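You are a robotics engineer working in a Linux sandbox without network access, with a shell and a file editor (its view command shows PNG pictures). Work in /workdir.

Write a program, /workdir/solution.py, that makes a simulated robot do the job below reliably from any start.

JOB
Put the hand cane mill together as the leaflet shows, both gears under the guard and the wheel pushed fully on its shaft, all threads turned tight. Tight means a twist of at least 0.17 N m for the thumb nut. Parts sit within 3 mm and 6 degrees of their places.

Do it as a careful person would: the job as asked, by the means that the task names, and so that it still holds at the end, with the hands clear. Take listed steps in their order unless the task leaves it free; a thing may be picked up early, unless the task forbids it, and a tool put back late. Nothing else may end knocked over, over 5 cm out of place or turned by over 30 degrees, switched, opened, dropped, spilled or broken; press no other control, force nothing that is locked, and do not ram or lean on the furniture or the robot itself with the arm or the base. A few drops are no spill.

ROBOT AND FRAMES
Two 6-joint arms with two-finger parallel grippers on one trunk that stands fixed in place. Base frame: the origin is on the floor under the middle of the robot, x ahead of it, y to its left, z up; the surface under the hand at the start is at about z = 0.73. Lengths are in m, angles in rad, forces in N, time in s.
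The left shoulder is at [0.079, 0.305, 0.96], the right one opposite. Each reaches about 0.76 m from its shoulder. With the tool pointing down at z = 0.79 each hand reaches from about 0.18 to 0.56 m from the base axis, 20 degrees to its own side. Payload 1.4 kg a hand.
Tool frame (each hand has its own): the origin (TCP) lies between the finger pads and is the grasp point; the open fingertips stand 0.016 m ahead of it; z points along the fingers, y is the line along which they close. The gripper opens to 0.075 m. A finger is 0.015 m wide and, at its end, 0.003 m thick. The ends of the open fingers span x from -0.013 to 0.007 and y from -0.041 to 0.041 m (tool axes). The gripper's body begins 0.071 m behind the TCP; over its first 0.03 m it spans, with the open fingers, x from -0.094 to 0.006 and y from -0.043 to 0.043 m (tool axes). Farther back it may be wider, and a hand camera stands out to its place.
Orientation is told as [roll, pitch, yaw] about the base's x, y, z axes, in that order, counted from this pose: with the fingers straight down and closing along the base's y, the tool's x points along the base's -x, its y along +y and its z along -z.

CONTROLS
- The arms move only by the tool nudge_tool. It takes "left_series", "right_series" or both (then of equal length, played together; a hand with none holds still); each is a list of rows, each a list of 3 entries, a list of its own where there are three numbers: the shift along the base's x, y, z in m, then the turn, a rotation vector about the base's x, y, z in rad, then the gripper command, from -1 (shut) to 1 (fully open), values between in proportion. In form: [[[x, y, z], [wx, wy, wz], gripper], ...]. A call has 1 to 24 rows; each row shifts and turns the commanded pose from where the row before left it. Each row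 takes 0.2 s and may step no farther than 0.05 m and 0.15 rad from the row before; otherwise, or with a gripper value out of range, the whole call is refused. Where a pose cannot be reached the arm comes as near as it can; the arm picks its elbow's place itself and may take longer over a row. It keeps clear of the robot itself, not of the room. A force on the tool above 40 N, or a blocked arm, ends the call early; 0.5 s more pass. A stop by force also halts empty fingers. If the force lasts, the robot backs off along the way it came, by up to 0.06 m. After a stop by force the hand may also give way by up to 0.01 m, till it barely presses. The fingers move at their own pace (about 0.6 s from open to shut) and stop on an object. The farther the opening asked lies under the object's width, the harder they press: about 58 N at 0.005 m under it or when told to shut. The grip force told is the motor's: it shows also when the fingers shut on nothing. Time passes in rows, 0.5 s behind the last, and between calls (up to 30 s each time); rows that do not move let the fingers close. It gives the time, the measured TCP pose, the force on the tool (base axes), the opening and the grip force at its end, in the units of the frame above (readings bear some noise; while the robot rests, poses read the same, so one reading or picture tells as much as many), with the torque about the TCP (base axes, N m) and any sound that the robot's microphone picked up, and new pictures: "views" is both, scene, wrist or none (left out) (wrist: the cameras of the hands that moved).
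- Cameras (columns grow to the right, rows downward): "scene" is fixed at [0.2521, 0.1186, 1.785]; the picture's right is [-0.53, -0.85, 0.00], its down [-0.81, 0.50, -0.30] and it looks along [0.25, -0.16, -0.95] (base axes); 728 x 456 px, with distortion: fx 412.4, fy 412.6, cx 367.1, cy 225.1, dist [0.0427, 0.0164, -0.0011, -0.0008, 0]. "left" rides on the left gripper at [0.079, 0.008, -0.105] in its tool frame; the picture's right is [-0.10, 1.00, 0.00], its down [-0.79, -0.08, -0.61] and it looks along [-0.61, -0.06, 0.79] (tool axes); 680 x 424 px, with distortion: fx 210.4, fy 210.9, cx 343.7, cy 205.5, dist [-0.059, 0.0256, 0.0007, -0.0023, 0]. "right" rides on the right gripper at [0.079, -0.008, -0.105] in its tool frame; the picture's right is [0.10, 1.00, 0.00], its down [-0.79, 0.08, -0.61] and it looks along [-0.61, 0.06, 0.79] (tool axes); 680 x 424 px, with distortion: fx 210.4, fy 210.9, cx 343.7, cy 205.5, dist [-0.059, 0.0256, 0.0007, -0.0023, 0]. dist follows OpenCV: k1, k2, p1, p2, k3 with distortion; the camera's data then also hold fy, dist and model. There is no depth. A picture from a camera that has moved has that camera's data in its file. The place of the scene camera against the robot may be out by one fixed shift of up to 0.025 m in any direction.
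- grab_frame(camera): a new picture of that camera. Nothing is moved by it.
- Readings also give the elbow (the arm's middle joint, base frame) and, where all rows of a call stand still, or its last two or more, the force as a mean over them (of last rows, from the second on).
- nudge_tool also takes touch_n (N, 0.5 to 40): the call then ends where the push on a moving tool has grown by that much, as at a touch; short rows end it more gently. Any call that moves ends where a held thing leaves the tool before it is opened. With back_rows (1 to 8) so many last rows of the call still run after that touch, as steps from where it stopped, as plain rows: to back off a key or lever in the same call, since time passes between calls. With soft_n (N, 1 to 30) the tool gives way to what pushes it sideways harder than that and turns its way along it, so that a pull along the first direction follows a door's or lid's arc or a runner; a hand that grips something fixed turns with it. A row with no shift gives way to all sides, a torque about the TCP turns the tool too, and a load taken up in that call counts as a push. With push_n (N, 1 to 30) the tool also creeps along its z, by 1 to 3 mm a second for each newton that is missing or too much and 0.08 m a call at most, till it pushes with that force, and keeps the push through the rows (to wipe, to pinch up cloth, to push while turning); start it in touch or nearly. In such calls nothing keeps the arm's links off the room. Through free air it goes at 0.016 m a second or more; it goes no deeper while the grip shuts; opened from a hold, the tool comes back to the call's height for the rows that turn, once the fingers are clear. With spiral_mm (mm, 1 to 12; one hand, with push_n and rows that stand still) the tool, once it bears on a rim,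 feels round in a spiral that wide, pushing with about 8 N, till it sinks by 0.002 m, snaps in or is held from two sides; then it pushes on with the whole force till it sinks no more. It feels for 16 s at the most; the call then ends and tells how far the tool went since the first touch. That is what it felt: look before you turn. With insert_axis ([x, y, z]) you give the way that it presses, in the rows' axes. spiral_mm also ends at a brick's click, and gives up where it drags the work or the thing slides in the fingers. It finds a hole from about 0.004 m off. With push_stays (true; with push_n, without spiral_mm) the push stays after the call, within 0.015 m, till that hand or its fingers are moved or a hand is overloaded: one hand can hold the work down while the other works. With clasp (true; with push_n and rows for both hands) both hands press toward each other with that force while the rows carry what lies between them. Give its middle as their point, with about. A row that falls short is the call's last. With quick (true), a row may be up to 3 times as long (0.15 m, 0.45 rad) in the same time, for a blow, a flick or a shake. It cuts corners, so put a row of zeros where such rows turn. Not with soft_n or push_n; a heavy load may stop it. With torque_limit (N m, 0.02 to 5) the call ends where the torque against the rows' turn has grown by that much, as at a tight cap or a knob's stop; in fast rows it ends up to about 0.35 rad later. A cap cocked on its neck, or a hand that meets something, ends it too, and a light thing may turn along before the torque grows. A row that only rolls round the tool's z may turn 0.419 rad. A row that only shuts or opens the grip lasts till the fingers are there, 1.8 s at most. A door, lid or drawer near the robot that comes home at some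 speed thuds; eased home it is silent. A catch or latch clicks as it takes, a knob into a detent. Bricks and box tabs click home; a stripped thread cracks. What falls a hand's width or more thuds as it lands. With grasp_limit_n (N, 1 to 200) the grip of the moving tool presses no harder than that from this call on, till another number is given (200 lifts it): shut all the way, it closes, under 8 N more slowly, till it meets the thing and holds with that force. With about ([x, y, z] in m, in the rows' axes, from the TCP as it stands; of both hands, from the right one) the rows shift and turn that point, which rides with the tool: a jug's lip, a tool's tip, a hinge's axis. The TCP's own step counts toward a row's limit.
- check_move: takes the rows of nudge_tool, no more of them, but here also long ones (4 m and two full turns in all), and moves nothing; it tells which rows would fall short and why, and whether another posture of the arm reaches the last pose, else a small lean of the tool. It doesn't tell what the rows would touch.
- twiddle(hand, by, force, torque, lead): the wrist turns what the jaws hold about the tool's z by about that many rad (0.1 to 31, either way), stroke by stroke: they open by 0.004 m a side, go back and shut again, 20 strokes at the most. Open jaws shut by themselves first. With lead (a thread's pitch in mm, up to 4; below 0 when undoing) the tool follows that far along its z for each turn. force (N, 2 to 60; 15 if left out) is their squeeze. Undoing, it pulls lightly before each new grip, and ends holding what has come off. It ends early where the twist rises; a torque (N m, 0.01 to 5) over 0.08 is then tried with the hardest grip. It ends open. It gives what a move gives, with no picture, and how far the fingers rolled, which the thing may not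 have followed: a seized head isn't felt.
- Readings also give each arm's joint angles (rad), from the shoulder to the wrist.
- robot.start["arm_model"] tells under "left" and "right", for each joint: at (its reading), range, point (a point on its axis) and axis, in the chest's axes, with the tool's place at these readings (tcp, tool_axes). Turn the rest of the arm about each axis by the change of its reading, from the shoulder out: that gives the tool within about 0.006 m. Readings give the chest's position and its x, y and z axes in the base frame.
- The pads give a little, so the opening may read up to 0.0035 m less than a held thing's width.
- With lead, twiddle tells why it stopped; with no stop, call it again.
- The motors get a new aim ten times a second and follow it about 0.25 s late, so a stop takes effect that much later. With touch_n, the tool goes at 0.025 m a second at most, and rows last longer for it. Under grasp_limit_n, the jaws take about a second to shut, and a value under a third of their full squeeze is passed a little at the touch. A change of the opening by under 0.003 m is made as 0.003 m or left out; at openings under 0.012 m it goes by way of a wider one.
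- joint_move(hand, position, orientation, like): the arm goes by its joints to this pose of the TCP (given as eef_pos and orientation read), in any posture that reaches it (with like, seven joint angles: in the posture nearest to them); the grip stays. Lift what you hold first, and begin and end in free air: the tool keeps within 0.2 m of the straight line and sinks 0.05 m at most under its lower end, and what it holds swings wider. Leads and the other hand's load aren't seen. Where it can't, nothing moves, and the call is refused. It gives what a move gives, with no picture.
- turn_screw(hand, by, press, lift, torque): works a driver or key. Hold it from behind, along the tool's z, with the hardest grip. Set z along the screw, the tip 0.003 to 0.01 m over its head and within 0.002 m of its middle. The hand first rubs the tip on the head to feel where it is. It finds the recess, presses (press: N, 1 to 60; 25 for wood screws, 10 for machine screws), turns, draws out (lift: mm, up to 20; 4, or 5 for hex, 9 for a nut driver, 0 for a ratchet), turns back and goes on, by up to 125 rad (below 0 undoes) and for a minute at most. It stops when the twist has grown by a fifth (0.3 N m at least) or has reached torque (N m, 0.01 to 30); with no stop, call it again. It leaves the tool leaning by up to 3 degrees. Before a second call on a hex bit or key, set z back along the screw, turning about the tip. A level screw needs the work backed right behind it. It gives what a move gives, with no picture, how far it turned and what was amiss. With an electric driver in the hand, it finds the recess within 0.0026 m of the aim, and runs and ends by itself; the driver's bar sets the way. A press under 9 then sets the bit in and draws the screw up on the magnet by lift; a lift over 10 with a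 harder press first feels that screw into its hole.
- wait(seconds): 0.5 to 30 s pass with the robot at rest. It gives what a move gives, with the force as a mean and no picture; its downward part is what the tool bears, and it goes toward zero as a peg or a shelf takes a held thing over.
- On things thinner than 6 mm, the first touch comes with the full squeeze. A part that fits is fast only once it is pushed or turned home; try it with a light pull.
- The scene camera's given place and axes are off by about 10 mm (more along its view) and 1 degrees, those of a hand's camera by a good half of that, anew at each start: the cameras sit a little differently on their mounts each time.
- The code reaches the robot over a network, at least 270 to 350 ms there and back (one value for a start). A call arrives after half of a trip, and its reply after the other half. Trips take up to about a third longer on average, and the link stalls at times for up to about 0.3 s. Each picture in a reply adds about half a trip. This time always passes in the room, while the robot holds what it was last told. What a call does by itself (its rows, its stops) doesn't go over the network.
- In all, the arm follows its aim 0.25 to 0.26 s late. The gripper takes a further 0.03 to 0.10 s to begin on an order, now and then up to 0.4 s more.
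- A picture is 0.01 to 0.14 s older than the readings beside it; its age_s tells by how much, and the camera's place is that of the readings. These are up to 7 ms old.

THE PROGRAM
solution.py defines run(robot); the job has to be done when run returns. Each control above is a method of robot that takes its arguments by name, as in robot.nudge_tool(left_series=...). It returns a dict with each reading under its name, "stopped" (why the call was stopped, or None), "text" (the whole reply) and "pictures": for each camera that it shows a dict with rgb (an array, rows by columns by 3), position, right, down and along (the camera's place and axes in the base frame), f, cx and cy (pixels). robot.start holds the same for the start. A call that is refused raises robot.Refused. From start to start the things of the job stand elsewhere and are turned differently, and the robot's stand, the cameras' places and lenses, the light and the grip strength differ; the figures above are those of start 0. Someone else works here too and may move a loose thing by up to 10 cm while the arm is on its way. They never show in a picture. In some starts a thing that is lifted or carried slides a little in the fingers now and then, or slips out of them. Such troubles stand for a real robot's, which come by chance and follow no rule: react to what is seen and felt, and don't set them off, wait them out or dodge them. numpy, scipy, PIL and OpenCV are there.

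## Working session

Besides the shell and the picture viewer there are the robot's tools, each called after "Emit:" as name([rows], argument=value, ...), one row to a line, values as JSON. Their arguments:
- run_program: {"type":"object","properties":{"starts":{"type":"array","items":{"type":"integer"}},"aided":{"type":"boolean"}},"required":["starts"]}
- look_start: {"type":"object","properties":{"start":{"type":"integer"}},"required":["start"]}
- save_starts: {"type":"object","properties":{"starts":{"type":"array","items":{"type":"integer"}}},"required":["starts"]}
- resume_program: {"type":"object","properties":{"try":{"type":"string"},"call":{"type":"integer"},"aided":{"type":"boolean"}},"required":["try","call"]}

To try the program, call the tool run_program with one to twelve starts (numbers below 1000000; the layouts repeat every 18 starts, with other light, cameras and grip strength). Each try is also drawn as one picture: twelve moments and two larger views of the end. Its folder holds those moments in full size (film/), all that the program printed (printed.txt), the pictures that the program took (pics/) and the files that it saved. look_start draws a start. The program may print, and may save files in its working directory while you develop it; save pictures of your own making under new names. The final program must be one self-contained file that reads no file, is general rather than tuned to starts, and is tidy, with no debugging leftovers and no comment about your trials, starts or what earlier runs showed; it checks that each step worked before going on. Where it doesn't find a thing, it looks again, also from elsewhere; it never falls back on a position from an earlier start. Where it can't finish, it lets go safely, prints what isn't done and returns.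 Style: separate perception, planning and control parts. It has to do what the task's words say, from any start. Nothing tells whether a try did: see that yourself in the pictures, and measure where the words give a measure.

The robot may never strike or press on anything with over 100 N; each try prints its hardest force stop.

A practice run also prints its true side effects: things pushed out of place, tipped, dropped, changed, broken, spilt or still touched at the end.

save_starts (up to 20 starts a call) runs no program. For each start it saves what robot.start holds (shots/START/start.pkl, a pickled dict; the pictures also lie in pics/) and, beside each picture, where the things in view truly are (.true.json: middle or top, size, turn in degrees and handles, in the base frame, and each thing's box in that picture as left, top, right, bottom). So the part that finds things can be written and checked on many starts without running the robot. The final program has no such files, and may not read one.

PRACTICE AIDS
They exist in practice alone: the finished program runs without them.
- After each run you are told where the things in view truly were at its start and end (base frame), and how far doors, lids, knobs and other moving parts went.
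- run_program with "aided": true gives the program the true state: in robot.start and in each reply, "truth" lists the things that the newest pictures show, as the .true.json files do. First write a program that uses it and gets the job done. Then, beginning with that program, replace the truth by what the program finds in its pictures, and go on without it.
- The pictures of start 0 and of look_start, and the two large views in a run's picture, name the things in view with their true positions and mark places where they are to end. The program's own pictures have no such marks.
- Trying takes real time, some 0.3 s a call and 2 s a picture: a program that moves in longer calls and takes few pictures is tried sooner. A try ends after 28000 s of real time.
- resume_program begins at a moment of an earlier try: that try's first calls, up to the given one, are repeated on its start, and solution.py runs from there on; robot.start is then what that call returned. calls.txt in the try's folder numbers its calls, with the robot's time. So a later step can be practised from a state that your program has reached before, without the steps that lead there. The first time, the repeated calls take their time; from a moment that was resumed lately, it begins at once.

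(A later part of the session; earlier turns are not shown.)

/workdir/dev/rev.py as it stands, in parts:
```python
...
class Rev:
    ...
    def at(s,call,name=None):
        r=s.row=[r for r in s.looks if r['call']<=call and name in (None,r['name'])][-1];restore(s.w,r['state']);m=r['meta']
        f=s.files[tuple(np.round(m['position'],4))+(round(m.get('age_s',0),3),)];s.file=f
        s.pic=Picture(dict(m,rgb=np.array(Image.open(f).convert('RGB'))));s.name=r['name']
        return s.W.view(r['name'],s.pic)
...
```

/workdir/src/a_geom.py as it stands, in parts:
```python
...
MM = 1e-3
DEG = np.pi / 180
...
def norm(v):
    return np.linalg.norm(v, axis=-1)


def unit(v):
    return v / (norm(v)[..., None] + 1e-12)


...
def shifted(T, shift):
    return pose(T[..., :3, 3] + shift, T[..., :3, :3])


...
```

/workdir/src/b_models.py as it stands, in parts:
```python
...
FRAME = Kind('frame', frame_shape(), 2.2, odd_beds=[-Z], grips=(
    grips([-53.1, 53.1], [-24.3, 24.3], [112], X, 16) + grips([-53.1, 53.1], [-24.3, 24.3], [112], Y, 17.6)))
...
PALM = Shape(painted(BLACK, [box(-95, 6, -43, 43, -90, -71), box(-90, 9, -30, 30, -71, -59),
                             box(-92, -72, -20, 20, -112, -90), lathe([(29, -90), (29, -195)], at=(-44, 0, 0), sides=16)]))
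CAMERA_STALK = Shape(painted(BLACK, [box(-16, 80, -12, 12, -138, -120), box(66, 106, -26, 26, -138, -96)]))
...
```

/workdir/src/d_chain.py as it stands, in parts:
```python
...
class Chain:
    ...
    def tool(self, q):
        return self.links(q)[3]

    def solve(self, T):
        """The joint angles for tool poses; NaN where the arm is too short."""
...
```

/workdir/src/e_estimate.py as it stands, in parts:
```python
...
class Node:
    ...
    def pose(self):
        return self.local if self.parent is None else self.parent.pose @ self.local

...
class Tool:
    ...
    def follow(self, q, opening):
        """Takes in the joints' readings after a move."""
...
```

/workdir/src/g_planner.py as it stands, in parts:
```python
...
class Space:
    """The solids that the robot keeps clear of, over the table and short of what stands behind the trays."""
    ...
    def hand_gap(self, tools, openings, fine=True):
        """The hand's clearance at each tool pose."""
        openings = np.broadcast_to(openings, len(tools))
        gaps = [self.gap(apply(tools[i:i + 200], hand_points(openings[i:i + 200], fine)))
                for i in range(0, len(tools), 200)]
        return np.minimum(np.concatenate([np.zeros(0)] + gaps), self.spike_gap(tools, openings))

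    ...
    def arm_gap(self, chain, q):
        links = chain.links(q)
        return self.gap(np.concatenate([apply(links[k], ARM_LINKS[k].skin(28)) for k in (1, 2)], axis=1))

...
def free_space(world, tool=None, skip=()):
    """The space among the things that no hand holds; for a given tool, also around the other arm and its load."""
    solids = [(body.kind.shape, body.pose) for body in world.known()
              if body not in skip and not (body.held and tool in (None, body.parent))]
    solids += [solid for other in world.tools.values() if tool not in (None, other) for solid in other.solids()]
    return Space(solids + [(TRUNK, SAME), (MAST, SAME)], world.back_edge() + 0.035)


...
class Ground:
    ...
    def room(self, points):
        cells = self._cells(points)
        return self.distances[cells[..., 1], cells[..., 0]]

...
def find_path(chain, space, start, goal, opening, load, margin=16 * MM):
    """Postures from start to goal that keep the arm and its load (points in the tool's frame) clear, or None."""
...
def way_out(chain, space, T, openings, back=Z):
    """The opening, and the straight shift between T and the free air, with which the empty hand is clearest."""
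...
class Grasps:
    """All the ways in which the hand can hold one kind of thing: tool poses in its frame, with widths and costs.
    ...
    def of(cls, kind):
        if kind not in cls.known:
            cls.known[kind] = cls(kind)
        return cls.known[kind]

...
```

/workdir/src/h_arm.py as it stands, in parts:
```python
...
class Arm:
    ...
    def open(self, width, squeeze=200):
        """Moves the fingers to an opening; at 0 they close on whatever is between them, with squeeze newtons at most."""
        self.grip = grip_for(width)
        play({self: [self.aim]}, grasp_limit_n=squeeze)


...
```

```bash
cd /workdir; cat dev/show.sh; grep -E "TROUBLE|!!|TRUTH|CHECKPOINT" runs/031_start42/log.txt | cut -c1-220 | head -30; cat src/j_job.py
```

```text
#!/bin/bash
# show.sh RUN [tail n] : condensed log
f=$(ls -d /workdir/runs/$1*|head -1)/log.txt
sed -E 's/(lef|rig)[0-9]:[0-9\/]+ //g; s/ +/ /g; s/\[ /[/g' $f | grep -Ev "${3:- > | look |close_on|withdraw| bring |let_go| offset | fetch | deliver | finish }" | cut -c1-${W:-170} | tail -${2:-60}
15  TRUTH  F[0.502, -0.082]107.0
15  CHECKPOINT survey call 15 t 49 cpu 12
43     TROUBLE close_on the right arm finds no free way
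47    TROUBLE carry_frame the right arm finds no free way
62     TROUBLE close_on the right arm finds no free way
66    TROUBLE carry_frame the right arm finds no free way
79     TROUBLE close_on the right arm finds no free way
83    TROUBLE carry_frame the right arm finds no free way
98     TROUBLE close_on the right arm finds no free way
102    TROUBLE carry_frame the right arm finds no free way
116     TROUBLE close_on the right arm finds no free way
120    TROUBLE carry_frame the right arm finds no free way
135     TROUBLE close_on the right arm finds no free way
139    TROUBLE carry_frame the right arm finds no free way
152     TROUBLE close_on the right arm finds no free way
157    TROUBLE carry_frame the right arm finds no free way
170     TROUBLE close_on the right arm finds no free way
174    TROUBLE carry_frame the right arm finds no free way
267   TROUBLE place_frame the frame could not be stood in front of the robot
267  TRUTH  F[0.343, -0.046]-41.0
267  CHECKPOINT fail call 267 t 538 cpu 124
271  TRUTH  F[0.343, -0.046]-41.0
271  CHECKPOINT end call 271 t 544 cpu 124


# ======================================================================================
# The job
# ======================================================================================
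Deviation = namedtuple('Deviation', 'rest shift short aside turn')


def deviation(frame, body, seat):
    """How a part differs from the nearest like pose of its seat, in the frame's axes."""
    kind, T = body.kind, inv(frame.pose) @ body.pose
    rests, spin = seat.pose @ kind.twins, Z if kind is WHEEL else kind.spin
    rest = rests[np.argmax(np.einsum('kij,ij->k', rests[:, :3, :3], T[:3, :3]))]
    if spin is not None:
        rest = pose(rest[:3, 3], aligning(T[:3, :3] @ spin, rest[:3, :3] @ spin) @ T[:3, :3])
    shift = apply(T, kind.shape.middle) - apply(rest, kind.shape.middle)
    out = unit(np.array(seat.lead[-1], float)) if seat.depth else Z
    return Deviation(rest, shift, shift @ out, norm(shift - shift @ out * out), norm(rotvec(rest[:3, :3].T @ T[:3, :3])))


def is_home(kind, off):
    """Whether a part is home. A seat guides a part that is fully in, but for the pan, which has play all round."""
    if kind is PAN:
        return off.short < 1.6 * MM and off.turn < 3 * DEG and (off.aside < 2.1 * MM or norm(off.shift[:2] * (0.3, 1)) < 1.3 * MM)
    return -5 * MM < off.short < 1.9 * MM and off.aside < 3.8 * MM and off.turn < 5 * DEG


class Job(Worker):
    """Goes through the leaflet, step by step."""

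    def __init__(self, robot):
        super().__init__(robot)
        self.vain_searches, self.last_trouble = Counter(), ''

    def choose(self, seat):
        """The spare part that best suits a seat: the right way up, and on the seat's side."""
        world = self.world
        side = np.sign((world.frame.pose[:3, :3] @ seat.pose[:3, 3])[1])
        spare = [body for body in world.parts if body.kind is seat.kind and not body.seat]
        return max(spare, key=lambda body: body.pose[2, 2] * seat.pose[2, 2] + side * body.pose[1, 3] - 9 * body.lost)

    def goals(self, seat, twins):
        """The ways into a seat. The wheel's hole has to line up with the flats of its shaft."""
        rests = self.world.shaft.local @ ON_SHAFT if seat.kind is WHEEL else seat.pose @ twins
        return seat_goals(seat, self.world.frame.pose, rests)

    def spots(self, body, count=10):
        return Ground(free_space(self.world, skip=[body]), self.world.trays).spots(body.kind.shape.radius, count)

    def find_strays(self):
        """Looks for whatever has gone from its place, so that the hands keep clear of it."""
        self.get_free()
        if self.world.frame.lost:
            self.locate_frame()
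        for body in self.world.parts:
            if body.lost and self.vain_searches[body] < 2 and not any(arm.load for arm in self.arms):
                self.vain_searches[body] += 1
                self.locate(body)
                del self.vain_searches[body]

    def recover(self, trouble):
        """Notes what has slipped out of the hands."""
        if str(trouble) != self.last_trouble:
            print(f'Trying again: {trouble}.')
        self.last_trouble = str(trouble)
        for arm in self.arms:
            if arm.emptied:
                arm.load.lost = True
                self.world.release(arm.load)
                self.look(arm.side)

    def place_frame(self):
        """Stands the frame where the hands reach all round it."""
        world, frame = self.world, self.world.frame
        for attempt in range(10):
            try:
                self.find_strays()
                space = free_space(world, skip=[frame])
                floor = Ground(space, world.trays)
                site = work_site(floor, self.arms, frame.pose)
                step = step_between(frame.pose, site)
                if max(norm(step[:2]) / 0.011, abs(step[5]) / (4 * DEG)) < max(attempt / 3, 1):
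                    return
                legs = carrying_legs(self.arms, space, frame_path(floor, frame.pose, site))
                if legs is None:
                    raise Trouble('the hands cannot carry the frame')
                self.carry_frame(legs)
            except Trouble as trouble:
                self.recover(trouble)
        raise Trouble('the frame could not be stood in front of the robot')

    def fetch(self, body, seat, tried):
        """Picks a part up with the first grasp of its best route to the seat, and gives the goals of that leg."""
        if seat.kind is WHEEL:
            self.read_shaft()
        frame, poses, space = self.world.frame, Grasps.of(body.kind).poses, free_space(self.world, skip=[body])
        shunned = sum(1.5 * np.exp(-(norm((poses - grasp)[:, :3].reshape(-1, 12)) / 0.6) ** 2) for grasp in tried)
        leads, shift = np.array(seat.lead) * MM, deviation(frame, body, seat).shift
        leads = leads[norm(leads) > norm(shift) + 5 * MM] - shift
        lift = lifting_way(space, body.kind.shape, body.pose, leads @ frame.pose[:3, :3].T)
        routers = (Router(self.arms, space, body.kind, lift, self.goals(seat, SAME[None]), self.spots(body, count), shunned)
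                   for count in (10, 36))
        leg = next(filter(None, map(Router.first_leg, routers)), None) or slanted_leg(self.arms, space, body.kind, lift)
        if leg is None:
            body.lost = True
            raise Trouble(f'there is no way to bring the {body.kind.name} to its seat')
        tried.append(leg.grasp)
        self.pick(body, leg, lift)
        return [leg.goal] if leg.goal else []

    def deliver(self, arm, seat=None, planned=()):
        """Takes the held part to the planned goal or, if the grasp has changed too much, to the next best."""
        body, kind, width = arm.load, arm.load.kind, arm.tool.opening + PAD_GIVE
        space, grasp = free_space(self.world, arm.tool), inv(body.local)

        def choices():
            if planned and not body.lost:
                yield kind, planned
                yield kind, self.goals(seat, kind.twins)
            if not body.lost:
                yield kind, table_goals(kind, self.spots(body))
            yield None, hanging_goals(kind, body.local, width, self.spots(body))

        for obstacle, goals in choices():
            goal = reachable_goal(arm, space, obstacle, goals, grasp, width)
            if goal:
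                return self.set_down(arm, goal.way) if goal.rest is None else self.insert(arm, seat, goal)
        raise Trouble(f'there is no place to put the {kind.name} down')

    def examine(self, body, seat):
        """How a part that has been put in sits. What looks wrong from the hand is looked at from elsewhere too."""
        shifts = {body: [scatter(1.5, 2), scatter((1, 1, 7), 2, body.local[:3, :3]), scatter(6, 8)]}
        arm = min(self.arms, key=lambda arm: norm((arm.tool.pose - body.pose)[:3, 3]))
        fits, used, offs = self.look(arm.side, shifts), [unit(middle_of(body) - apply(arm.tool.pose, EYE))], []
        while True:
            found = fits.get(body, NO_FIT)
            if credible(found) and found.count > 30:
                offs.append(deviation(self.world.frame, body, seat))
                if is_home(body.kind, offs[-1]) or len(offs) > 1 or offs[-1].aside > 12 * MM or body.kind is NUT:
                    return offs[-1]
            if len(used) > 3:
                break
            try:
                fits, ray = self.inspect(middle_of(body), 0.08, used, shifts)
            except Trouble:
                break
            used.append(ray)
        if not offs:
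            body.lost = True
            raise Trouble(f'the {body.kind.name} is not in its seat')
        return offs[-1]

    def finish(self, body, seat):
        """Brings a part that has been put in fully home, if a push or a twist can. Tells whether it is home."""
        for attempt in range(5):
            off = self.examine(body, seat)
            place = apply(body.local, body.kind.shape.middle)
            if body.kind is NUT:
                return off.aside < 4 * MM and off.short < 12 * MM and off.turn < 20 * DEG and self.tighten(body, seat)
            if is_home(body.kind, off):
                return True
            if body.kind is PAN and off.turn < 15 * DEG and abs(off.shift[0]) < 8 * MM and attempt < 4:
                side = np.sign(off.shift[1])
                distance = abs(off.shift[1]) + (attempt > 0 and off.short > 1.6 * MM) * MM
                self.push(body, distance, place + (0, side * 49 * MM, 3 * MM), -side * Y, X, (0.04, 0.02))
            elif body.kind in (HALF, DOUBLE) and off.aside < 4 * MM and off.turn < 8 * DEG and attempt < 2:
                self.push(body, off.short + MM, place + body.kind.shape.high[2] * Z - 3 * MM * Z, -Z, Y, (0.017,))
            else:
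                break
        return False

    def install(self, seat):
        """Works at one step of the leaflet till its part is home."""
        world, body, planned, tried = self.world, self.choose(seat), [], []
        for _ in range(32):
            try:
                self.find_strays()
                arm = next((arm for arm in self.arms if arm.load), None)
                if arm:
                    goals, planned = planned, []
                    self.deliver(arm, seat, goals)
                    continue
                if body.lost:
                    body = self.choose(seat)
                if body.lost:
                    break
                if body.parent is world.frame and self.finish(body, seat):
                    world.constrain(world.frame, body, deviation(world.frame, body, seat).rest, scatter(1.0, 1.0))
                    body.seat = seat
                    return
                planned = self.fetch(body, seat, tried)
            except Trouble as trouble:
                self.recover(trouble)
        raise Trouble(f'the {body.kind.name} could not be put in')

    def review(self):
        """Looks once more at the parts that nothing holds, and puts right what has shifted."""
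        for body in self.world.parts:
            if body.kind in (CHUTE, GUARD, WHEEL):
                seat, body.seat = body.seat, None
                self.install(seat)

    def assemble(self):
        self.survey()
        self.place_frame()
        for seat in LEAFLET:
            self.install(seat)
        self.review()

    def stand_down(self):
        """Puts down what the hands hold, and takes them clear."""
        for _ in range(6):
            try:
                self.get_free()
                for arm in self.arms:
                    if arm.load:
                        self.deliver(arm)
                return self.use(None)
            except (Trouble, Halt) as trouble:
                self.recover(trouble)
        for arm in self.arms:
            if arm.load and arm.tool.pose[2, 3] < TABLE + 0.06:
                arm.open(FULL_OPENING)

    def undone(self):
        return [seat.kind.name for seat in LEAFLET if not any(body.seat is seat for body in self.world.parts)]


def run(robot):
    job = Job(robot)
    try:
        job.assemble()
    except (Trouble, Halt) as trouble:
        print(f'Giving up: {trouble}.')
    finally:
        job.stand_down()
    print(f'Not put in: {", ".join(job.undone())}.' if job.undone() else 'The mill is put together.')
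```

View /workdir/runs/031_start42/film.png

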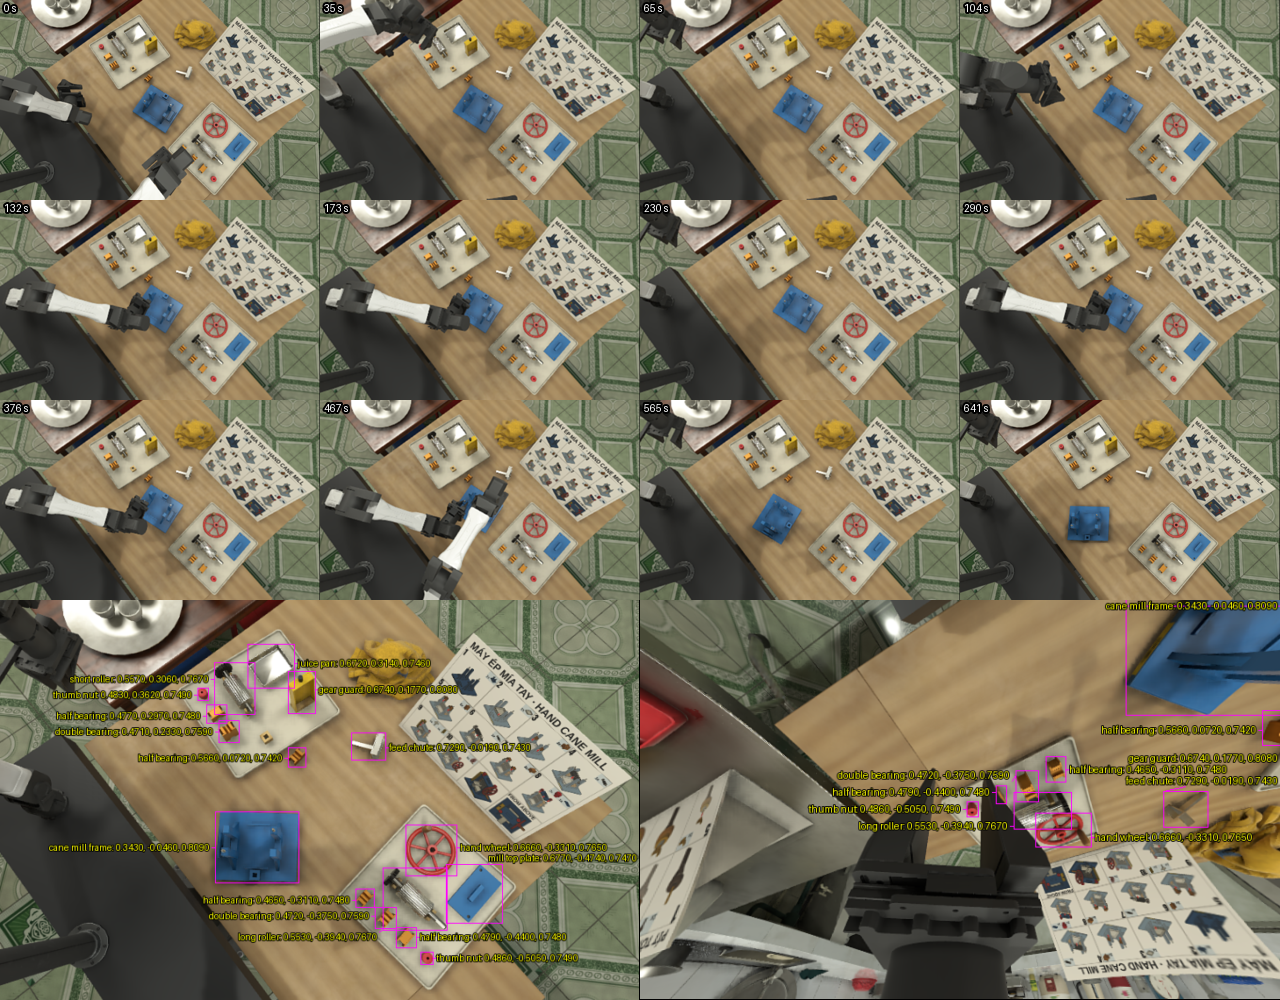

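```bash
cd /workdir; cat src/i_skills.py | sed -n 1,300p
```

```text
# ======================================================================================
# Control: looking
# ======================================================================================
class Looker:
    """Moves the hands' cameras about to learn where things are."""

    def __init__(self, robot):
        self.robot, self.world = robot, World(robot.start)
        self.arms = [Arm(robot, self.world, side) for side in SIDES]
        self.shot, self.album = None, []

    def use(self, arm):
        """Gets the other arm out of the way, unless it holds something. If need be, this one makes room first."""
        for other in self.arms:
            if other is not arm and not other.load:
                try:
                    other.park()
                except Trouble:
                    for each in sorted(self.arms, key=lambda each: each is other):
                        if not each.load:
                            each.park()

    def look(self, name, shifts=None, data=None):
        """Takes in a picture, and marks as lost the loose things that it should show but does not."""
        data = data or self.robot.grab_frame(camera=name)['pictures'][name]
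        world, picture = self.world, Picture(data)
        if name == 'scene':
            world.find_layout(name, picture)
        fits = world.look(name, picture, shifts)
        self.shot = Shot(name, picture, world.cameras[name].pose)
        self.album = self.album[-5:] + [(name, data, self.shot.camera)]
        if sum(map(credible, fits.values())) >= 2:
            for body, found in fits.items():
                if body.parent is not world.frame and not body.held and body not in world.trays:
                    body.lost = found.count >= (120 if body is world.frame else 30) and found.score < 0.25
        return fits

    def inspect(self, point, standoff, used=(), shifts=None, arms=None):
        """Looks at a point with a free hand's camera, from a direction unlike those used; gives the fits and the direction."""
        free = [arm for arm in self.arms if not arm.load]
        space = free_space(self.world, free[0].tool if len(free) == 1 else None)
        for arm, T in itertools.islice(viewpoints(arms or free, space, point, standoff, used), 4):
            try:
                self.use(arm)
                if arm.grip < 0.9 and free_space(self.world).hand_gap(arm.tool.pose[None], FULL_OPENING)[0] > 5 * MM:
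                    arm.open(FULL_OPENING)
                arm.travel(T)
            except Trouble:
                continue
            if arm.grip < 0.9:
                arm.open(FULL_OPENING)
            return self.look(arm.side, shifts), unit(point - apply(T, EYE))
        raise Trouble('no camera gets a view of the place')

    def survey(self):
        """Finds the frame, the trays and the parts, and with that how the arms and the cameras are off."""
        world = self.world
        self.look('scene', data=self.robot.start['pictures']['scene'])
        for _ in range(3):
            if any(body.lost for body in [world.frame] + world.trays):
                self.use(None)
                self.look('scene')
        if any(body.lost for body in [world.frame] + world.trays):
            raise Trouble('the frame and the trays are not all in sight')
        for arm, tray in zip(self.arms[::-1], world.trays[::-1]):
            self._calibrate(arm, tray)
        self._turn_frame_right()

    def _calibrate(self, arm, tray):
        """Looks at the arm's tray from several places, till three pictures in a row bear the estimate out."""
        middle, good = tray.pose[:3, 3], 0
        for point, standoff in 3 * ((middle, 0.26), (middle, 0.17), ((middle + self.world.frame.pose[:3, 3]) / 2, 0.24)):
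            fits = [found for found in self.inspect(point, standoff, arms=[arm])[0].values() if found.count >= 20]
            good = good + 1 if sum(map(credible, fits)) >= max(len(fits) / 2, 3) else 0
            if good == 3:
                return
            if not good:
                self.world.forget(arm.side)
        raise Trouble(f'the {arm.side} camera does not make out the things on the table')

    def _turn_frame_right(self):
        """The frame's two sides look much alike; keeps the way round that the last pictures bear out better."""
        world, frame = self.world, self.world.frame
        poses, scores = (frame.pose, frame.pose @ pose(R=HALF_TURNS['z'])), np.zeros(2)
        for name, data, camera in self.album:
            view = world.view(name, Picture(data))._replace(camera=camera)
            fits = [fit([view], [(FRAME.shape, SAME)], T, scatter(2, 0.5), [frame]) for T in poses]
            scores += [found.score * found.count ** 0.5 for found in fits]
        if scores[1] > scores[0]:
            frame.reset(None, poses[1], scatter((2, 2, 0.3), (0.05, 0.05, 0.7)))

    def locate_frame(self):
        frame, used = self.world.frame, []
        self.use(None)
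        self.look('scene')
        for standoff in (0.26, 0.2, 0.2):
            if frame.lost:
                raise Trouble('the frame is not to be found')
            used.append(self.inspect(middle_of(frame), standoff, used)[1])
        self.album = self.album[-4:]
        self._turn_frame_right()

    def _hunches(self, body):
        """Yields places where a lost part may be: by the last pictures, by the fixed camera, and then anywhere."""
        world, last = self.world, np.r_[middle_of(body)[:2], TABLE + 0.02]
        if self.shot.name in SIDES:
            fits = world.search(body, self.shot, last, 0.33)
            yield from (apply(found.pose, body.kind.shape.middle) for found in fits[:2] if credible(found))
        yield last
        self.use(None)
        self.look('scene')
        shot = self.shot
        for radius in (0.16, 0.8):
            yield from (apply(found.pose, body.kind.shape.middle) for found in world.search(body, shot, last, radius)[:3])
        yield from sorted(ground((0.27, 0.75), (-0.52, 0.6), 0.15) + 0.02 * Z, key=lambda point: norm(point - last))

    def locate(self, body):
        """Finds a lost part, and confirms it from close by."""
        world, kind, seen = self.world, body.kind, []
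        for point in self._hunches(body):
            if any(norm(point - other) < 0.04 for other in seen):
                continue
            seen.append(point)
            try:
                ray = self.inspect(point, min(0.06 + 1.6 * kind.shape.radius, 0.19))[1]
                for found in filter(credible, world.search(body, self.shot, point, 0.12)[:1]):
                    world.adopt(body, found)
                    self.inspect(middle_of(body), 0.06 + 0.6 * kind.shape.radius, [ray])
                    body.lost = True
                    if world.identify(self.shot, middle_of(body), body) is body:
                        return
            except Trouble:
                body.lost = True
        raise Trouble(f'the {kind.name} is not to be found')

    def read_shaft(self):
        """Finds how the long roller's hexagon end is turned."""
        world, shaft, used, contrast = self.world, self.world.shaft, [], 0
        for _ in range(3):
            used.append(self.inspect(apply(shaft.pose, 85 * MM * X), 0.07, used)[1])
            contrast = contrast + crease_contrast(world.view(self.shot.name, self.shot.picture), shaft)
            if len(used) > 1 and contrast.max() > 4 * np.median(contrast):
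                break
        spin = pose(R=turns(X, wrap(contrast.argmax() * 2 * DEG, 60 * DEG)))
        shaft.reset(world.frame, shaft.local @ spin, scatter(0.3, (1, 0.1, 0.1)))

    def spot(self, arm, body):
        """Looks at a body that the hand is about to take, and makes sure that it still is where it was."""
        before = body.pose
        found = self.look(arm.side, {body: nudges(body)}).get(body, NO_FIT)
        if found.count >= 30 and not credible(found):
            body.lost = True
        if body.lost or apart(body.kind, before[None], body.pose)[0] > 8 * MM:
            raise Trouble(f'the {body.kind.name} is not where it was')

    def watch(self, arm):
        """Looks at the thing in the hand, which may have slid or slipped out."""
        body = arm.load
        if arm.emptied:
            raise Trouble(f'the {body.kind.name} has slipped out')
        if body.lost:
            return
        body.loosen(scatter(0.08, 0.1))
        found = self.look(arm.side, {body: slips(body)}).get(body, NO_FIT)
        if found.count >= 20 and not credible(found):
            wider = [scatter((s, 3, s), (6, a, 6), body.local[:3, :3]) for s in (6, 12) for a in (15, 35)]
            found = self.world.measure(arm.side, self.shot.picture, body, wider)
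        if found.count >= 20 and found.score < 0.3:
            body.lost = True
            raise Trouble(f'the {body.kind.name} is not in the hand as it was')


# ======================================================================================
# Control: picking, placing, pushing and turning
# ======================================================================================
class Worker(Looker):
    """The hands' skills. Each checks its result and raises Trouble if it has not worked."""

    def close_on(self, body, leg):
        """Brings the hand to a grasp, looking as it comes nearer, and closes the fingers."""
        arm = leg.arm
        openings = [min(ajar(leg.width) + more * MM, FULL_OPENING) for more in (14, 7, 0)]
        opening, out = way_out(arm.chain, free_space(self.world, arm.tool), body.pose @ leg.grasp, openings)
        arm.open(opening)
        arm.travel(shifted(body.pose @ leg.grasp, out))
        self.spot(arm, body)
        arm.settle(shifted(body.pose @ leg.grasp, out), unit(out), 2 * MM)
        outside = arm.tool.pose
        try:
            for share in (0.45, 0.0):
                arm.glide([shifted(body.pose @ leg.grasp, share * out + 2 * MM * unit(out))])
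                if norm(arm.lag()) > 5.5 * MM:
                    raise Trouble(f'the fingers met something on their way to the {body.kind.name}')
                arm.learn(0.5)
                self.spot(arm, body)
            arm.settle(body.pose @ leg.grasp, unit(out), 0.9 * MM, PAD, tries=3)
            arm.open(0)
            if arm.tool.opening < 0.8 * MM or abs(arm.tool.opening + PAD_GIVE - leg.width) > 3.2 * MM and not leg.slanted:
                arm.open(opening)
                raise Trouble(f'the fingers did not close well on the {body.kind.name}')
        except Trouble:
            arm.glide([outside])
            raise

    def withdraw(self, arm, back=Z):
        """Opens the fingers and draws the hand out into the free air."""
        T = arm.tool.pose
        openings = [min(ajar(arm.tool.opening) + more * MM, FULL_OPENING) for more in (7, 0)]
        opening, out = way_out(arm.chain, free_space(self.world, arm.tool), T, openings, back)
        arm.open(opening)
        if arm.miss(T) > 2 * MM:
            arm.learn(1.0)
            arm.glide([T])
        arm.glide([shifted(T, out)])

    def carry_frame(self, legs):
        """Carries the frame, which is too heavy for one hand, along the legs' way."""
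        frame, holding = self.world.frame, []
        self.use(None)
        try:
            for leg in legs:
                self.close_on(frame, leg)
                holding.append(leg.arm)
            grasps = [inv(frame.pose) @ arm.tool.pose for arm in self.arms]
            try:
                self._lift_along(grasps, legs[0].goal.way @ inv(legs[0].goal.way[0]) @ frame.pose)
            finally:
                self._lower(grasps)
        finally:
            for arm in holding:
                arm.tool.load, arm.trim, arm.grip = 0.0, np.zeros(6), grip_for(ajar(arm.tool.opening))
            if holding:
                play({arm: [arm.aim] for arm in holding})
            for arm in holding[::-1]:
                self.withdraw(arm)
                self.look(arm.side, {frame: nudges(frame)})

    def _lift_along(self, grasps, way):
        for arm in self.arms:
            arm.tool.load = FRAME.mass / 2
        for stretch in [way[:1]] * 3 + np.array_split(way[1:], 3):
            glide_together(self.arms, grasps, shifted(stretch, 0.012 * Z))
            for arm in self.arms:
                arm.learn(0.5)

    def _lower(self, grasps):
        def standing():
            T = blend(*[arm.tool.pose @ inv(grasp) for arm, grasp in zip(self.arms, grasps)], 0.5)
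            return flat_pose(*T[:2, 3], TABLE, heading(T))

        self.world.frame.reset(None, standing(), scatter((4, 4, 0.3), (0.05, 0.05, 2)))
        way = self.world.frame.pose[None]
        glide_together(self.arms, grasps, way, 0.004)
        for arm in self.arms:
            arm.tool.load, arm.trim = 0.0, np.zeros(6)
        glide_together(self.arms, grasps, way, 0.004)

    def pick(self, body, leg, lift):
        """Takes hold of a part and brings it out along lift, a way that ends where it lies."""
        arm, shifts, support = leg.arm, (lift[::-1] - lift[-1])[1:, :3, 3], body.parent
        self.use(arm)
        self.close_on(body, leg)
        self.world.grasp(body, arm.tool, leg.grasp)
        body.lost, arm.dropped, arm.held_width = leg.slanted, False, arm.tool.opening
        T = arm.tool.pose
        arm.glide([shifted(T, shifts[0])], pace=0.005)
        if norm(arm.lag()) > 11 * MM:
            self.let_go(arm, support)
            raise Trouble(f'the {body.kind.name} is stuck')
        arm.learn(0.7)
        arm.glide(shifted(T, shifts[1:]))
        self.watch(arm)

    def let_go(self, arm, parent=None, back=Z):
        self.world.release(arm.load, parent)
        arm.relax()
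        self.withdraw(arm, back)

    def get_free(self):
        """Lifts each hand that has run into something, and looks at what is there. A load that is caught is let go."""
        for arm in self.arms:
            if arm.blocked:
                arm.blocked = False
                if not arm.back_out(Z, 0.035) and arm.load:
                    arm.load.lost = True
                    self.let_go(arm)
                self.look(arm.side, {self.world.frame: nudges(self.world.frame)})

    def set_down(self, arm, way):
        """Stands the held thing on the table. If it is not known how it sits in the hand, feels for the table from higher up."""
        body = arm.load
        height = (body.kind.shape.radius if body.lost else 0) + 6 * MM
        arm.travel(shifted(way[0], (height - 6 * MM) * Z) @ inv(body.local))
        self.watch(arm)
        corners = apply(way[-1] @ inv(body.local), hand_points(arm.tool.opening, False))
        if corners[:, 2].min() < TABLE and not body.lost:
            raise Trouble(f'the {body.kind.name} has slid in the fingers')
        start = shifted(way[-1], height * Z) @ inv(body.local)
```

```bash
cd /workdir; cat dev/rev.py; sed -E 's/(lef|rig)[0-9]:[0-9\/]+ //g; s/ +/ /g; s/\[ /[/g' runs/031_start42/log.txt | awk '$1>=15 && $1<=64' | cut -c1-200 | head -70
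```

```text
"""Review helpers: rebuild the worker's state at a logged look."""
exec(open('/workdir/dev/load.py').read())
_w=open('/workdir/dev/wrap.py').read()
exec(_w[_w.index('def state(w)'):_w.index('def checkpoint')])
from PIL import Image
class Fake:
    def __init__(s,start): s.start=start
class Rev:
    def __init__(s,run):
        s.dir=sorted(glob.glob(f'/workdir/runs/{run}*'))[0];s.L=pickle.load(open(s.dir+'/log.pkl','rb'));s.w=Job(Fake(s.L['start']));s.W=s.w.world
        s.looks=[r for r in s.L['rows'] if r['kind']=='look'];s.moves=[r for r in s.L['rows'] if r['kind']!='look']
        s.files={}
        if run[:3]<'020':
            for r in s.looks: r['state']['old']=1
        for f in glob.glob(s.dir+'/pics/*.json'):
            if 'true' not in f: s.files[tuple(np.round(json.load(open(f))['position'],4))+(round(json.load(open(f)).get('age_s',0),3),)]=f[:-4]+'png'
    def at(s,call,name=None):
        r=s.row=[r for r in s.looks if r['call']<=call and name in (None,r['name'])][-1];restore(s.w,r['state']);m=r['meta']
        f=s.files[tuple(np.round(m['position'],4))+(round(m.get('age_s',0),3),)];s.file=f
        s.pic=Picture(dict(m,rgb=np.array(Image.open(f).convert('RGB'))));s.name=r['name']
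        return s.W.view(r['name'],s.pic)
    def show(s,call,body=None,size=(170,120),z=4,only=True,raw=False):
        v=s.at(call)
        if body is None: return draw(v,1.5)
        b=s.W.bodies[body] if isinstance(body,int) else body
        u=v.picture.project(apply(inv(v.camera)@b.pose,b.kind.shape.middle) if isinstance(b,Body) else apply(inv(v.camera),b));u=np.array([679,423])-u if v.picture.width==680 else u
        x0=int(np.clip(u[0]-size[0]/2,0,v.picture.width-size[0]));y0=int(np.clip(u[1]-size[1]/2,0,v.picture.height-size[1]))
        return draw(v._replace(solids=[]) if raw else v,z,(x0,y0,x0+size[0],y0+size[1]))
    def rel(s,call):
        """Parts near the frame: estimate and truth of the middle in the frame's axes."""
        s.at(call);T=s.row['truth'];F=s.W.frame;f=[t for t in T if t['name']=='cane mill frame'][0];TF=flat_pose(*f['centre'][:2],TABLE,f['yaw']*DEG)
        for i,b in enumerate(s.W.bodies[3:],3):
            e=apply(inv(F.pose)@b.pose,b.kind.shape.middle)
            c=[t for t in T if KINDS.get(t['name']) is b.kind]
            if c and norm(e[:2])<.15:
                t=min(c,key=lambda t:norm(t['centre']-apply(b.pose,b.kind.shape.middle)));L=inv(F.pose)@b.pose
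                print(s.row['call'],b.kind.name,i,'est',e*1e3,'z',L[:3,2],'yaw %.1f'%(heading(L)/DEG),'| true',apply(inv(TF),t['centre'])*1e3,'yaw',t['yaw']-f['yaw'],'tilt',t['tilt'])
15 look left fra0:59/371 gea9:63/92 sho7:58/129 jui8:43/67 dou4:54/109 han17:61/160 top16:71/180 lon15:50/75 hal5:63/83 thu6:74/40
15 _turn_frame_right
15 TRUTH F[0.502, -0.082]107.0
15 CHECKPOINT survey call 15 t 49 cpu 12
15 place_frame
15 get_free
15 locate half_bearing3
15 search half_bearing3 [465.1 169.7 750. ] 0.33
15 -> fit 0.53/63[565.4 73.8 745. ] fit 0.52/56[564.9 73.1 743.1] fit 0.49/55[569. 72.1 738. ]
15 inspect [565.4 73.8 745. ] 0.1011
16 > l 8 p [534.8 99.3 840.7] lag [1.5 -1. -2.1] [0.1 -0.2 0.2] F [-3.4 0. 0.1] w 74.9 tz -0.01
17 look left fra0:66/307 gea9:64/73 sho7:58/227 jui8:50/88 dou4:73/167 han17:53/103 hal5:68/52
17 search half_bearing3 [565.4 73.8 745. ] 0.12
17 -> fit 0.55/100[567.1 72.4 742.1] fit 0.43/102[561.3 73.6 748.5] fit 0.44/85[565.1 72.4 742.5]
17 adopt half_bearing3 fit 0.55/100
17 inspect [567.1 72.4 742.1] 0.07543 
18 > l 22 p [552.6 98.2 811.2] lag [0.4 -1.2 0.9] [-0.2 -0.1 -0.4] F [-0.1 0.6 -0.8] w 74.9 tz 0.03
19 look left fra0:57/191 hal3:71/94 han17:48/95 top16:46/41
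19 search half_bearing3 [567.2 72.2 742.2] 0.025
19 -> fit 0.70/93[567.1 71.7 741.6] fit 0.69/94[567.2 72.1 742.2] fit 0.67/88[567.2 71.8 741.8]
19 search feed_chute10 [567.2 72.2 742.2] 0.025
19 -> fit 0.44/99[577. 67. 730.7] fit 0.35/122[557. 64.7 729.7] fit 0.35/119[575.7 61.4 727.2]
19 adopt half_bearing3 fit 0.70/93
19 locate feed_chute10
19 search feed_chute10 [547.6 162.7 750. ] 0.33
19 -> fit 0.68/122[733.6 -21.8 739.8] fit 0.68/120[731.9 -19.7 745.2] fit 0.54/139[759.2 -55.5 739. ]
19 inspect [733.6 -21.8 739.8] 0.1445
20 > l 24 p [245.7 432.7 973.5] lag [-1.1 -0.3 1.2] [0.1 0.4 0.3] F [0.8 1.1 0. ] w 74.9 tz 0.01
22 > r 29 p [655.6 -86.8 844.8] lag [1. 0.4 -1.1] [0.4 -0.1 -0.2] F [-3.9 -1.1 0.7] w 74.9 tz 0.02
23 look right fra0:71/307 han17:84/20 lef1:59/43
23 search feed_chute10 [733.6 -21.8 739.8] 0.12
23 -> fit 0.73/139[732. -19.2 743.7] fit 0.72/133[732.2 -19.1 743.5] fit 0.64/141[730.1 -17.7 744.6]
23 adopt feed_chute10 fit 0.73/139
23 inspect [732. -19.2 743.7] 0.0917 
25 > r 39 p [694.6 -85.5 797.3] lag [-0.1 1.3 -1. ] [0.1 -0.3 0.6] F [1.7 0.6 -0.3] w 74.9 tz -0.02
26 look right fra0:71/258 fee10:60/173 gea9:44/106 sho7:68/42
26 search feed_chute10 [731.6 -19. 742.9] 0.025
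26 -> fit 0.59/177[731.5 -19.1 743. ] fit 0.59/154[731. -20.1 743.1] fit 0.57/173[731.6 -18.3 742.7]
26 adopt feed_chute10 fit 0.59/177
26 carry_frame 
28 > r 29 p [273.8 -432.2 973. ] lag [-0.6 -0.4 0.2] [-0.3 0.2 -0.3] F [2.2 -0.7 -0.1] w 74.9 tz 0.02
28 close_on frame0 left w16 g[53.1 29.2 115.5] z[0 -81 -59] to [398.6 -61.4 730. ]
29 > l 1 p [245.1 432.1 973.6] lag [-0.3 0.1 1.2] [-0.2 0.2 0.4] F [1.4 1.1 0.9] w 36.7 tz 0.03
31 > l 37 p [461.2 -38.4 895.1] lag [0.2 -1.3 -1.8] [0. -0.3 0.2] F [0.7 0.7 1.2] w 36.7 tz -0.06
32 look left *fra0:66/344 gea9:63/122 sho7:59/125 fee10:52/62 jui8:63/94 han17:59/300 dou4:57/142 hal3:49/94
33 > l 5 p [460.5 -39. 895. ] lag [0.6 -1.4 -1.8] [-0.4 -0.1 0.2] F [0.2 0. 0.5] w 36.7 tz -0.02
34 > l 5 p [460.4 -40.2 893. ] lag [0.7 -0.2 0.2] [-0. -0.1 -0.1] F [0. 0.4 1.3] w 36.7 tz -0.01
35 > l 6 p [462.1 -41.3 869.8] lag [-1. 1. -0.8] [0.3 0.2 -0.2] F [0.4 0.1 1.2] w 36.7 tz 0.03
36 look left *fra0:69/347 gea9:62/123 sho7:58/112 fee10:47/66 jui8:69/81 han17:64/279 dou4:58/151 hal3:51/87
37 > l 5 p [460.5 -40.9 848.2] lag [0.4 0.5 -0.7] [0.5 0.1 -0.1] F [0.2 0.9 1.1] w 36.7 tz -0.01
38 look left *fra0:72/359 gea9:63/123 sho7:59/104 han17:65/249 fee10:45/62 jui8:73/73 dou4:57/139 hal3:53/82
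39 > l 5 p [460.7 -41.3 845. ] lag [-0. 0.8 0.2] [0. 0. -0.1] F [0.1 -0.3 1. ] w 36.7 tz 0.00
40 > l 5 p [459.7 -40.2 843.7] lag [1. -0.3 1.4] [-0.1 -0.1 -0.1] F [0.5 0.2 0.6] w 36.7 tz 0.01
41 > l 5 p [461.3 -40. 845.2] lag [-0.6 -0.5 0. ] [-0.1 -0.1 0.1] F [0.7 -0.7 0.7] w 36.7 tz 0.05
42 > l 1 p [461.5 -40. 844.9] lag [-0.4 -0.2 0.3] [0.2 0. -0.3] F [-2.7 3.5 -0.4] w 15.8 tz 0.14
42 close_on frame0 right w16 g[-53.1 -22.4 117.7] z[0 -31 -95] to [398.6 -61.4 730. ]
43 > r 1 p [272.8 -432.2 972.3] lag [0.1 -0.3 0.6] [-0.1 -0. -0.3] F [-0.8 0.6 -0.4] w 37.1 tz 0.00
43 TROUBLE close_on the right arm finds no free way
44 > l 1 p [461. -39.1 843.2] lag [0.1 -1.1 2. ] [-0. -0. -0.2] F [1.1 -2.3 0.4] w 23.0 tz 0.04
44 withdraw left
45 > l 1 p [460.6 -39.4 843.2] lag [0.5 -0.8 2. ] [-0.1 -0. -0. ] F [0.8 -1.4 -0.4] w 36.7 tz 0.06
46 > l 7 p [429.4 -49.1 863.9] lag [0.7 0.6 2.8] [-0. -0.4 0.4] F [0.1 -0.2 -1.9] w 36.7 tz -0.06
47 look left *fra0:71/377 gea9:64/110 sho7:58/88 han17:67/200 fee10:45/57 jui8:72/67 dou4:51/127 hal3:56/66 hal5:58/62 thu6:61/40 lon15:37/45 top16:54/42
47 TROUBLE carry_frame the right arm finds no free way
47 recover 
47 get_free
47 carry_frame 
49 > l 28 p [246.5 433.5 973.4] lag [-0.6 -1.3 0.9] [-0.5 -0.2 -0.1] F [0. 0.9 0.3] w 36.7 tz -0.02
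49 close_on frame0 left w16 g[53.1 29.2 115.5] z[0 -81 -59] to [402.9 -61.5 730. ]
50 > l 1 p [246.5 433.5 973.4] lag [-0.6 -1.3 0.9] [-0.5 -0.2 -0.1] F [0.8 0.4 0.7] w 36.7 tz 0.01
```

```bash
cd /workdir; cat > tmp/v.py <<'E'
exec(open('/workdir/dev/rev.py').read())
R=Rev('031_start42');R.at(38);W=R.W
for m in R.moves:
    if 38<m['call']<=43: W.follow(m['reply'])
arm=R.w.arms[1]
G=Grasps.of(FRAME);k=np.argsort(norm(G.poses[:,:3,3]-np.array([-53.1,-22.4,117.7])*MM)*100+norm(G.poses[:,:3,2]-(0,-.31,-.95)))[:2]
for kk in k:
    T=W.frame.pose@G.poses[kk];sp=free_space(W,arm.tool);op,out=way_out(arm.chain,sp,T,[.037,.030,.023])
    goal=arm.chain.solve(shifted(T,out))
    print(op,out*1e3,'gap at hover',sp.hand_gap(shifted(T,out)[None],op),'arm',sp.arm_gap(arm.chain,goal[None]),'room',arm.chain.room(goal)/DEG, goal/DEG, arm.tool.posture/DEG)
    for _ in range(3):
        t=time.time();p=find_path(arm.chain,sp,arm.tool.posture,goal,op,np.zeros((0,3)));print(p and len(p),time.time()-t)
E
python tmp/v.py
```

```text
0.037 [ 0.  0. 24.] gap at hover [0.01] arm [0.02] room [153.22  67.03  31.77  32.72  87.15 114.56] [-19.91  51.18  56.03  54.8   89.01  -2.96] [ 31.94   4.76 102.14  73.15  90.13   0.26]
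None 2.852809429168701
None 2.707712411880493
None 2.742260694503784
0.023 [0. 0. 0.] gap at hover [0.] arm [-0.] room [152.61  83.38  72.44  57.03  86.96 -57.98] [-20.52  34.83  96.7   30.49  88.82 176.46] [ 31.94   4.76 102.14  73.15  90.13   0.26]
None 2.662734031677246
None 2.675837755203247
None 2.769073486328125
```

```bash
cd /workdir; cat >> tmp/v.py <<'E'
np.set_printoptions(precision=1,suppress=True,linewidth=200)
T=W.frame.pose@G.poses[k[0]];op,out=way_out(arm.chain,sp,T,[.037,.030,.023])
for d in (Z,-T[:3,2],unit(Z-T[:3,2])):
    tools=shifted(T,np.arange(0,0.15,0.008)[:,None]*d);q=arm.chain.solve(tools)
    print('hand',sp.hand_gap(tools,op)*1e3);print('coarse',sp.hand_gap(tools,op,False)*1e3);print('arm',sp.arm_gap(arm.chain,q)*1e3); print('room',arm.chain.room(q).min(1)/DEG)
H=shifted(T,out)[None]
for s in sp.solids:
    g=Space([s]).hand_gap(H,op)[0]
    if g<.02: print(g*1e3, s[0] is FRAME.shape, s[0] is PALM, s[0] is CAMERA_STALK,s[1][:3,3]*1e3)
E
sed -i 's/for _ in range(3):/for _ in range(0):/' tmp/v.py; python tmp/v.py; grep -n "def solids" -A14 src/e_estimate.py src/f_world.py src/d_chain.py | head -50
```

```text
0.037 [ 0.  0. 24.] gap at hover [0.01] arm [0.02] room [153.22  67.03  31.77  32.72  87.15 114.56] [-19.91  51.18  56.03  54.8   89.01  -2.96] [ 31.94   4.76 102.14  73.15  90.13   0.26]
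0.023 [0. 0. 0.] gap at hover [0.] arm [-0.] room [152.61  83.38  72.44  57.03  86.96 -57.98] [-20.52  34.83  96.7   30.49  88.82 176.46] [ 31.94   4.76 102.14  73.15  90.13   0.26]
hand [10.5 10.5 10.5  9.2  2.2 -2.7 -8.6 -9.  -5.1 -8.6 -7.4 -6.  -4.3 -0.4  3.5  7.4 11.4 15.3 19.2]
coarse [10.5 10.5 10.5  9.2  2.2 -1.7 -8.6 -9.  -5.1 -1.2 -6.6 -6.  -4.3 -0.4  3.5  7.4 11.4 15.3 19.2]
arm [13.7 16.1 18.5 20.  21.1 22.2 23.3 24.  24.  24.  24.  24.  24.  24.  19.3  nan  nan  nan  nan]
room [ 35.9  34.6  33.3  31.8  30.2  28.4  26.5  24.4  22.1  19.5  16.6  13.2   9.2   3.8  -6.2 -57.3 -57.3 -57.3 -57.3]
hand [ 10.5  10.5  10.5   8.7   1.6  -3.5 -10.6  -9.8 -11.   -9.2  -6.3  -9.3  -7.5  -4.6  -1.8   1.    3.9   6.7   9.6]
coarse [10.5 10.5 10.5  8.7  1.6 -2.6 -0.8  1.4  3.7 -1.  -3.1 -8.6 -7.8 -5.6 -3.3 -1.1  1.2  3.9  7.4]
arm [13.7 15.9 18.3 20.7 23.1 24.  24.  24.  24.  24.  24.  24.  24.  24.  24.  24.  24.  24.  24. ]
room [35.9 36.  35.8 34.8 33.8 32.8 31.7 30.6 29.4 28.2 27.  25.7 24.4 23.1 21.7 20.2 18.7 17.2 15.6]
hand [ 10.5  10.5  10.5   8.7   1.6  -3.5  -9.3  -6.4  -7.3 -10.1 -10.3 -10.4 -10.3  -6.9  -3.5  -0.1   3.4   6.8  10.2]
coarse [ 10.5  10.5  10.5   8.7   1.6  -2.5  -7.5  -6.4  -5.2  -4.1  -8.2 -10.6 -10.3  -6.9  -3.5  -0.1   3.4   6.8  10.2]
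arm [13.7 16.  18.3 20.5 22.8 24.  24.  24.  24.  24.  24.  24.  24.  24.  24.  24.  24.  24.  24. ]
room [35.9 35.3 34.7 33.7 32.4 31.  29.5 28.  26.5 24.9 23.3 21.5 19.7 17.8 15.8 13.7 11.4  8.8  5.5]
10.51168143749237 True False False [504.  -83.  729.8]
9.194819256663322 False False False [ 333.7  -44.2 1042.8]
src/e_estimate.py:131:    def solids(self, posture=None, opening=None):
src/e_estimate.py-132-        links = self.chain.links(self.posture if posture is None else posture)
src/e_estimate.py-133-        return hand_solids(links[3], opening or self.opening) + [(CAMERA_STALK, links[3])] + list(zip(ARM_LINKS, links))
src/e_estimate.py-134-
src/e_estimate.py-135-
src/e_estimate.py-136-class Body(Node):
src/e_estimate.py-137-    """A thing of the job. It is lost while its pose is unknown, and unsure when one picture says that it has slid."""
src/e_estimate.py-138-
src/e_estimate.py-139-    def __init__(self, estimate, kind):
src/e_estimate.py-140-        super().__init__(estimate, None, SAME, np.zeros((6, 6)))
src/e_estimate.py-141-        self.kind, self.lost, self.unsure, self.seat = kind, True, False, None
src/e_estimate.py-142-
src/e_estimate.py-143-    @property
src/e_estimate.py-144-    def held(self):
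src/e_estimate.py-145-        return isinstance(self.parent, Tool)
```

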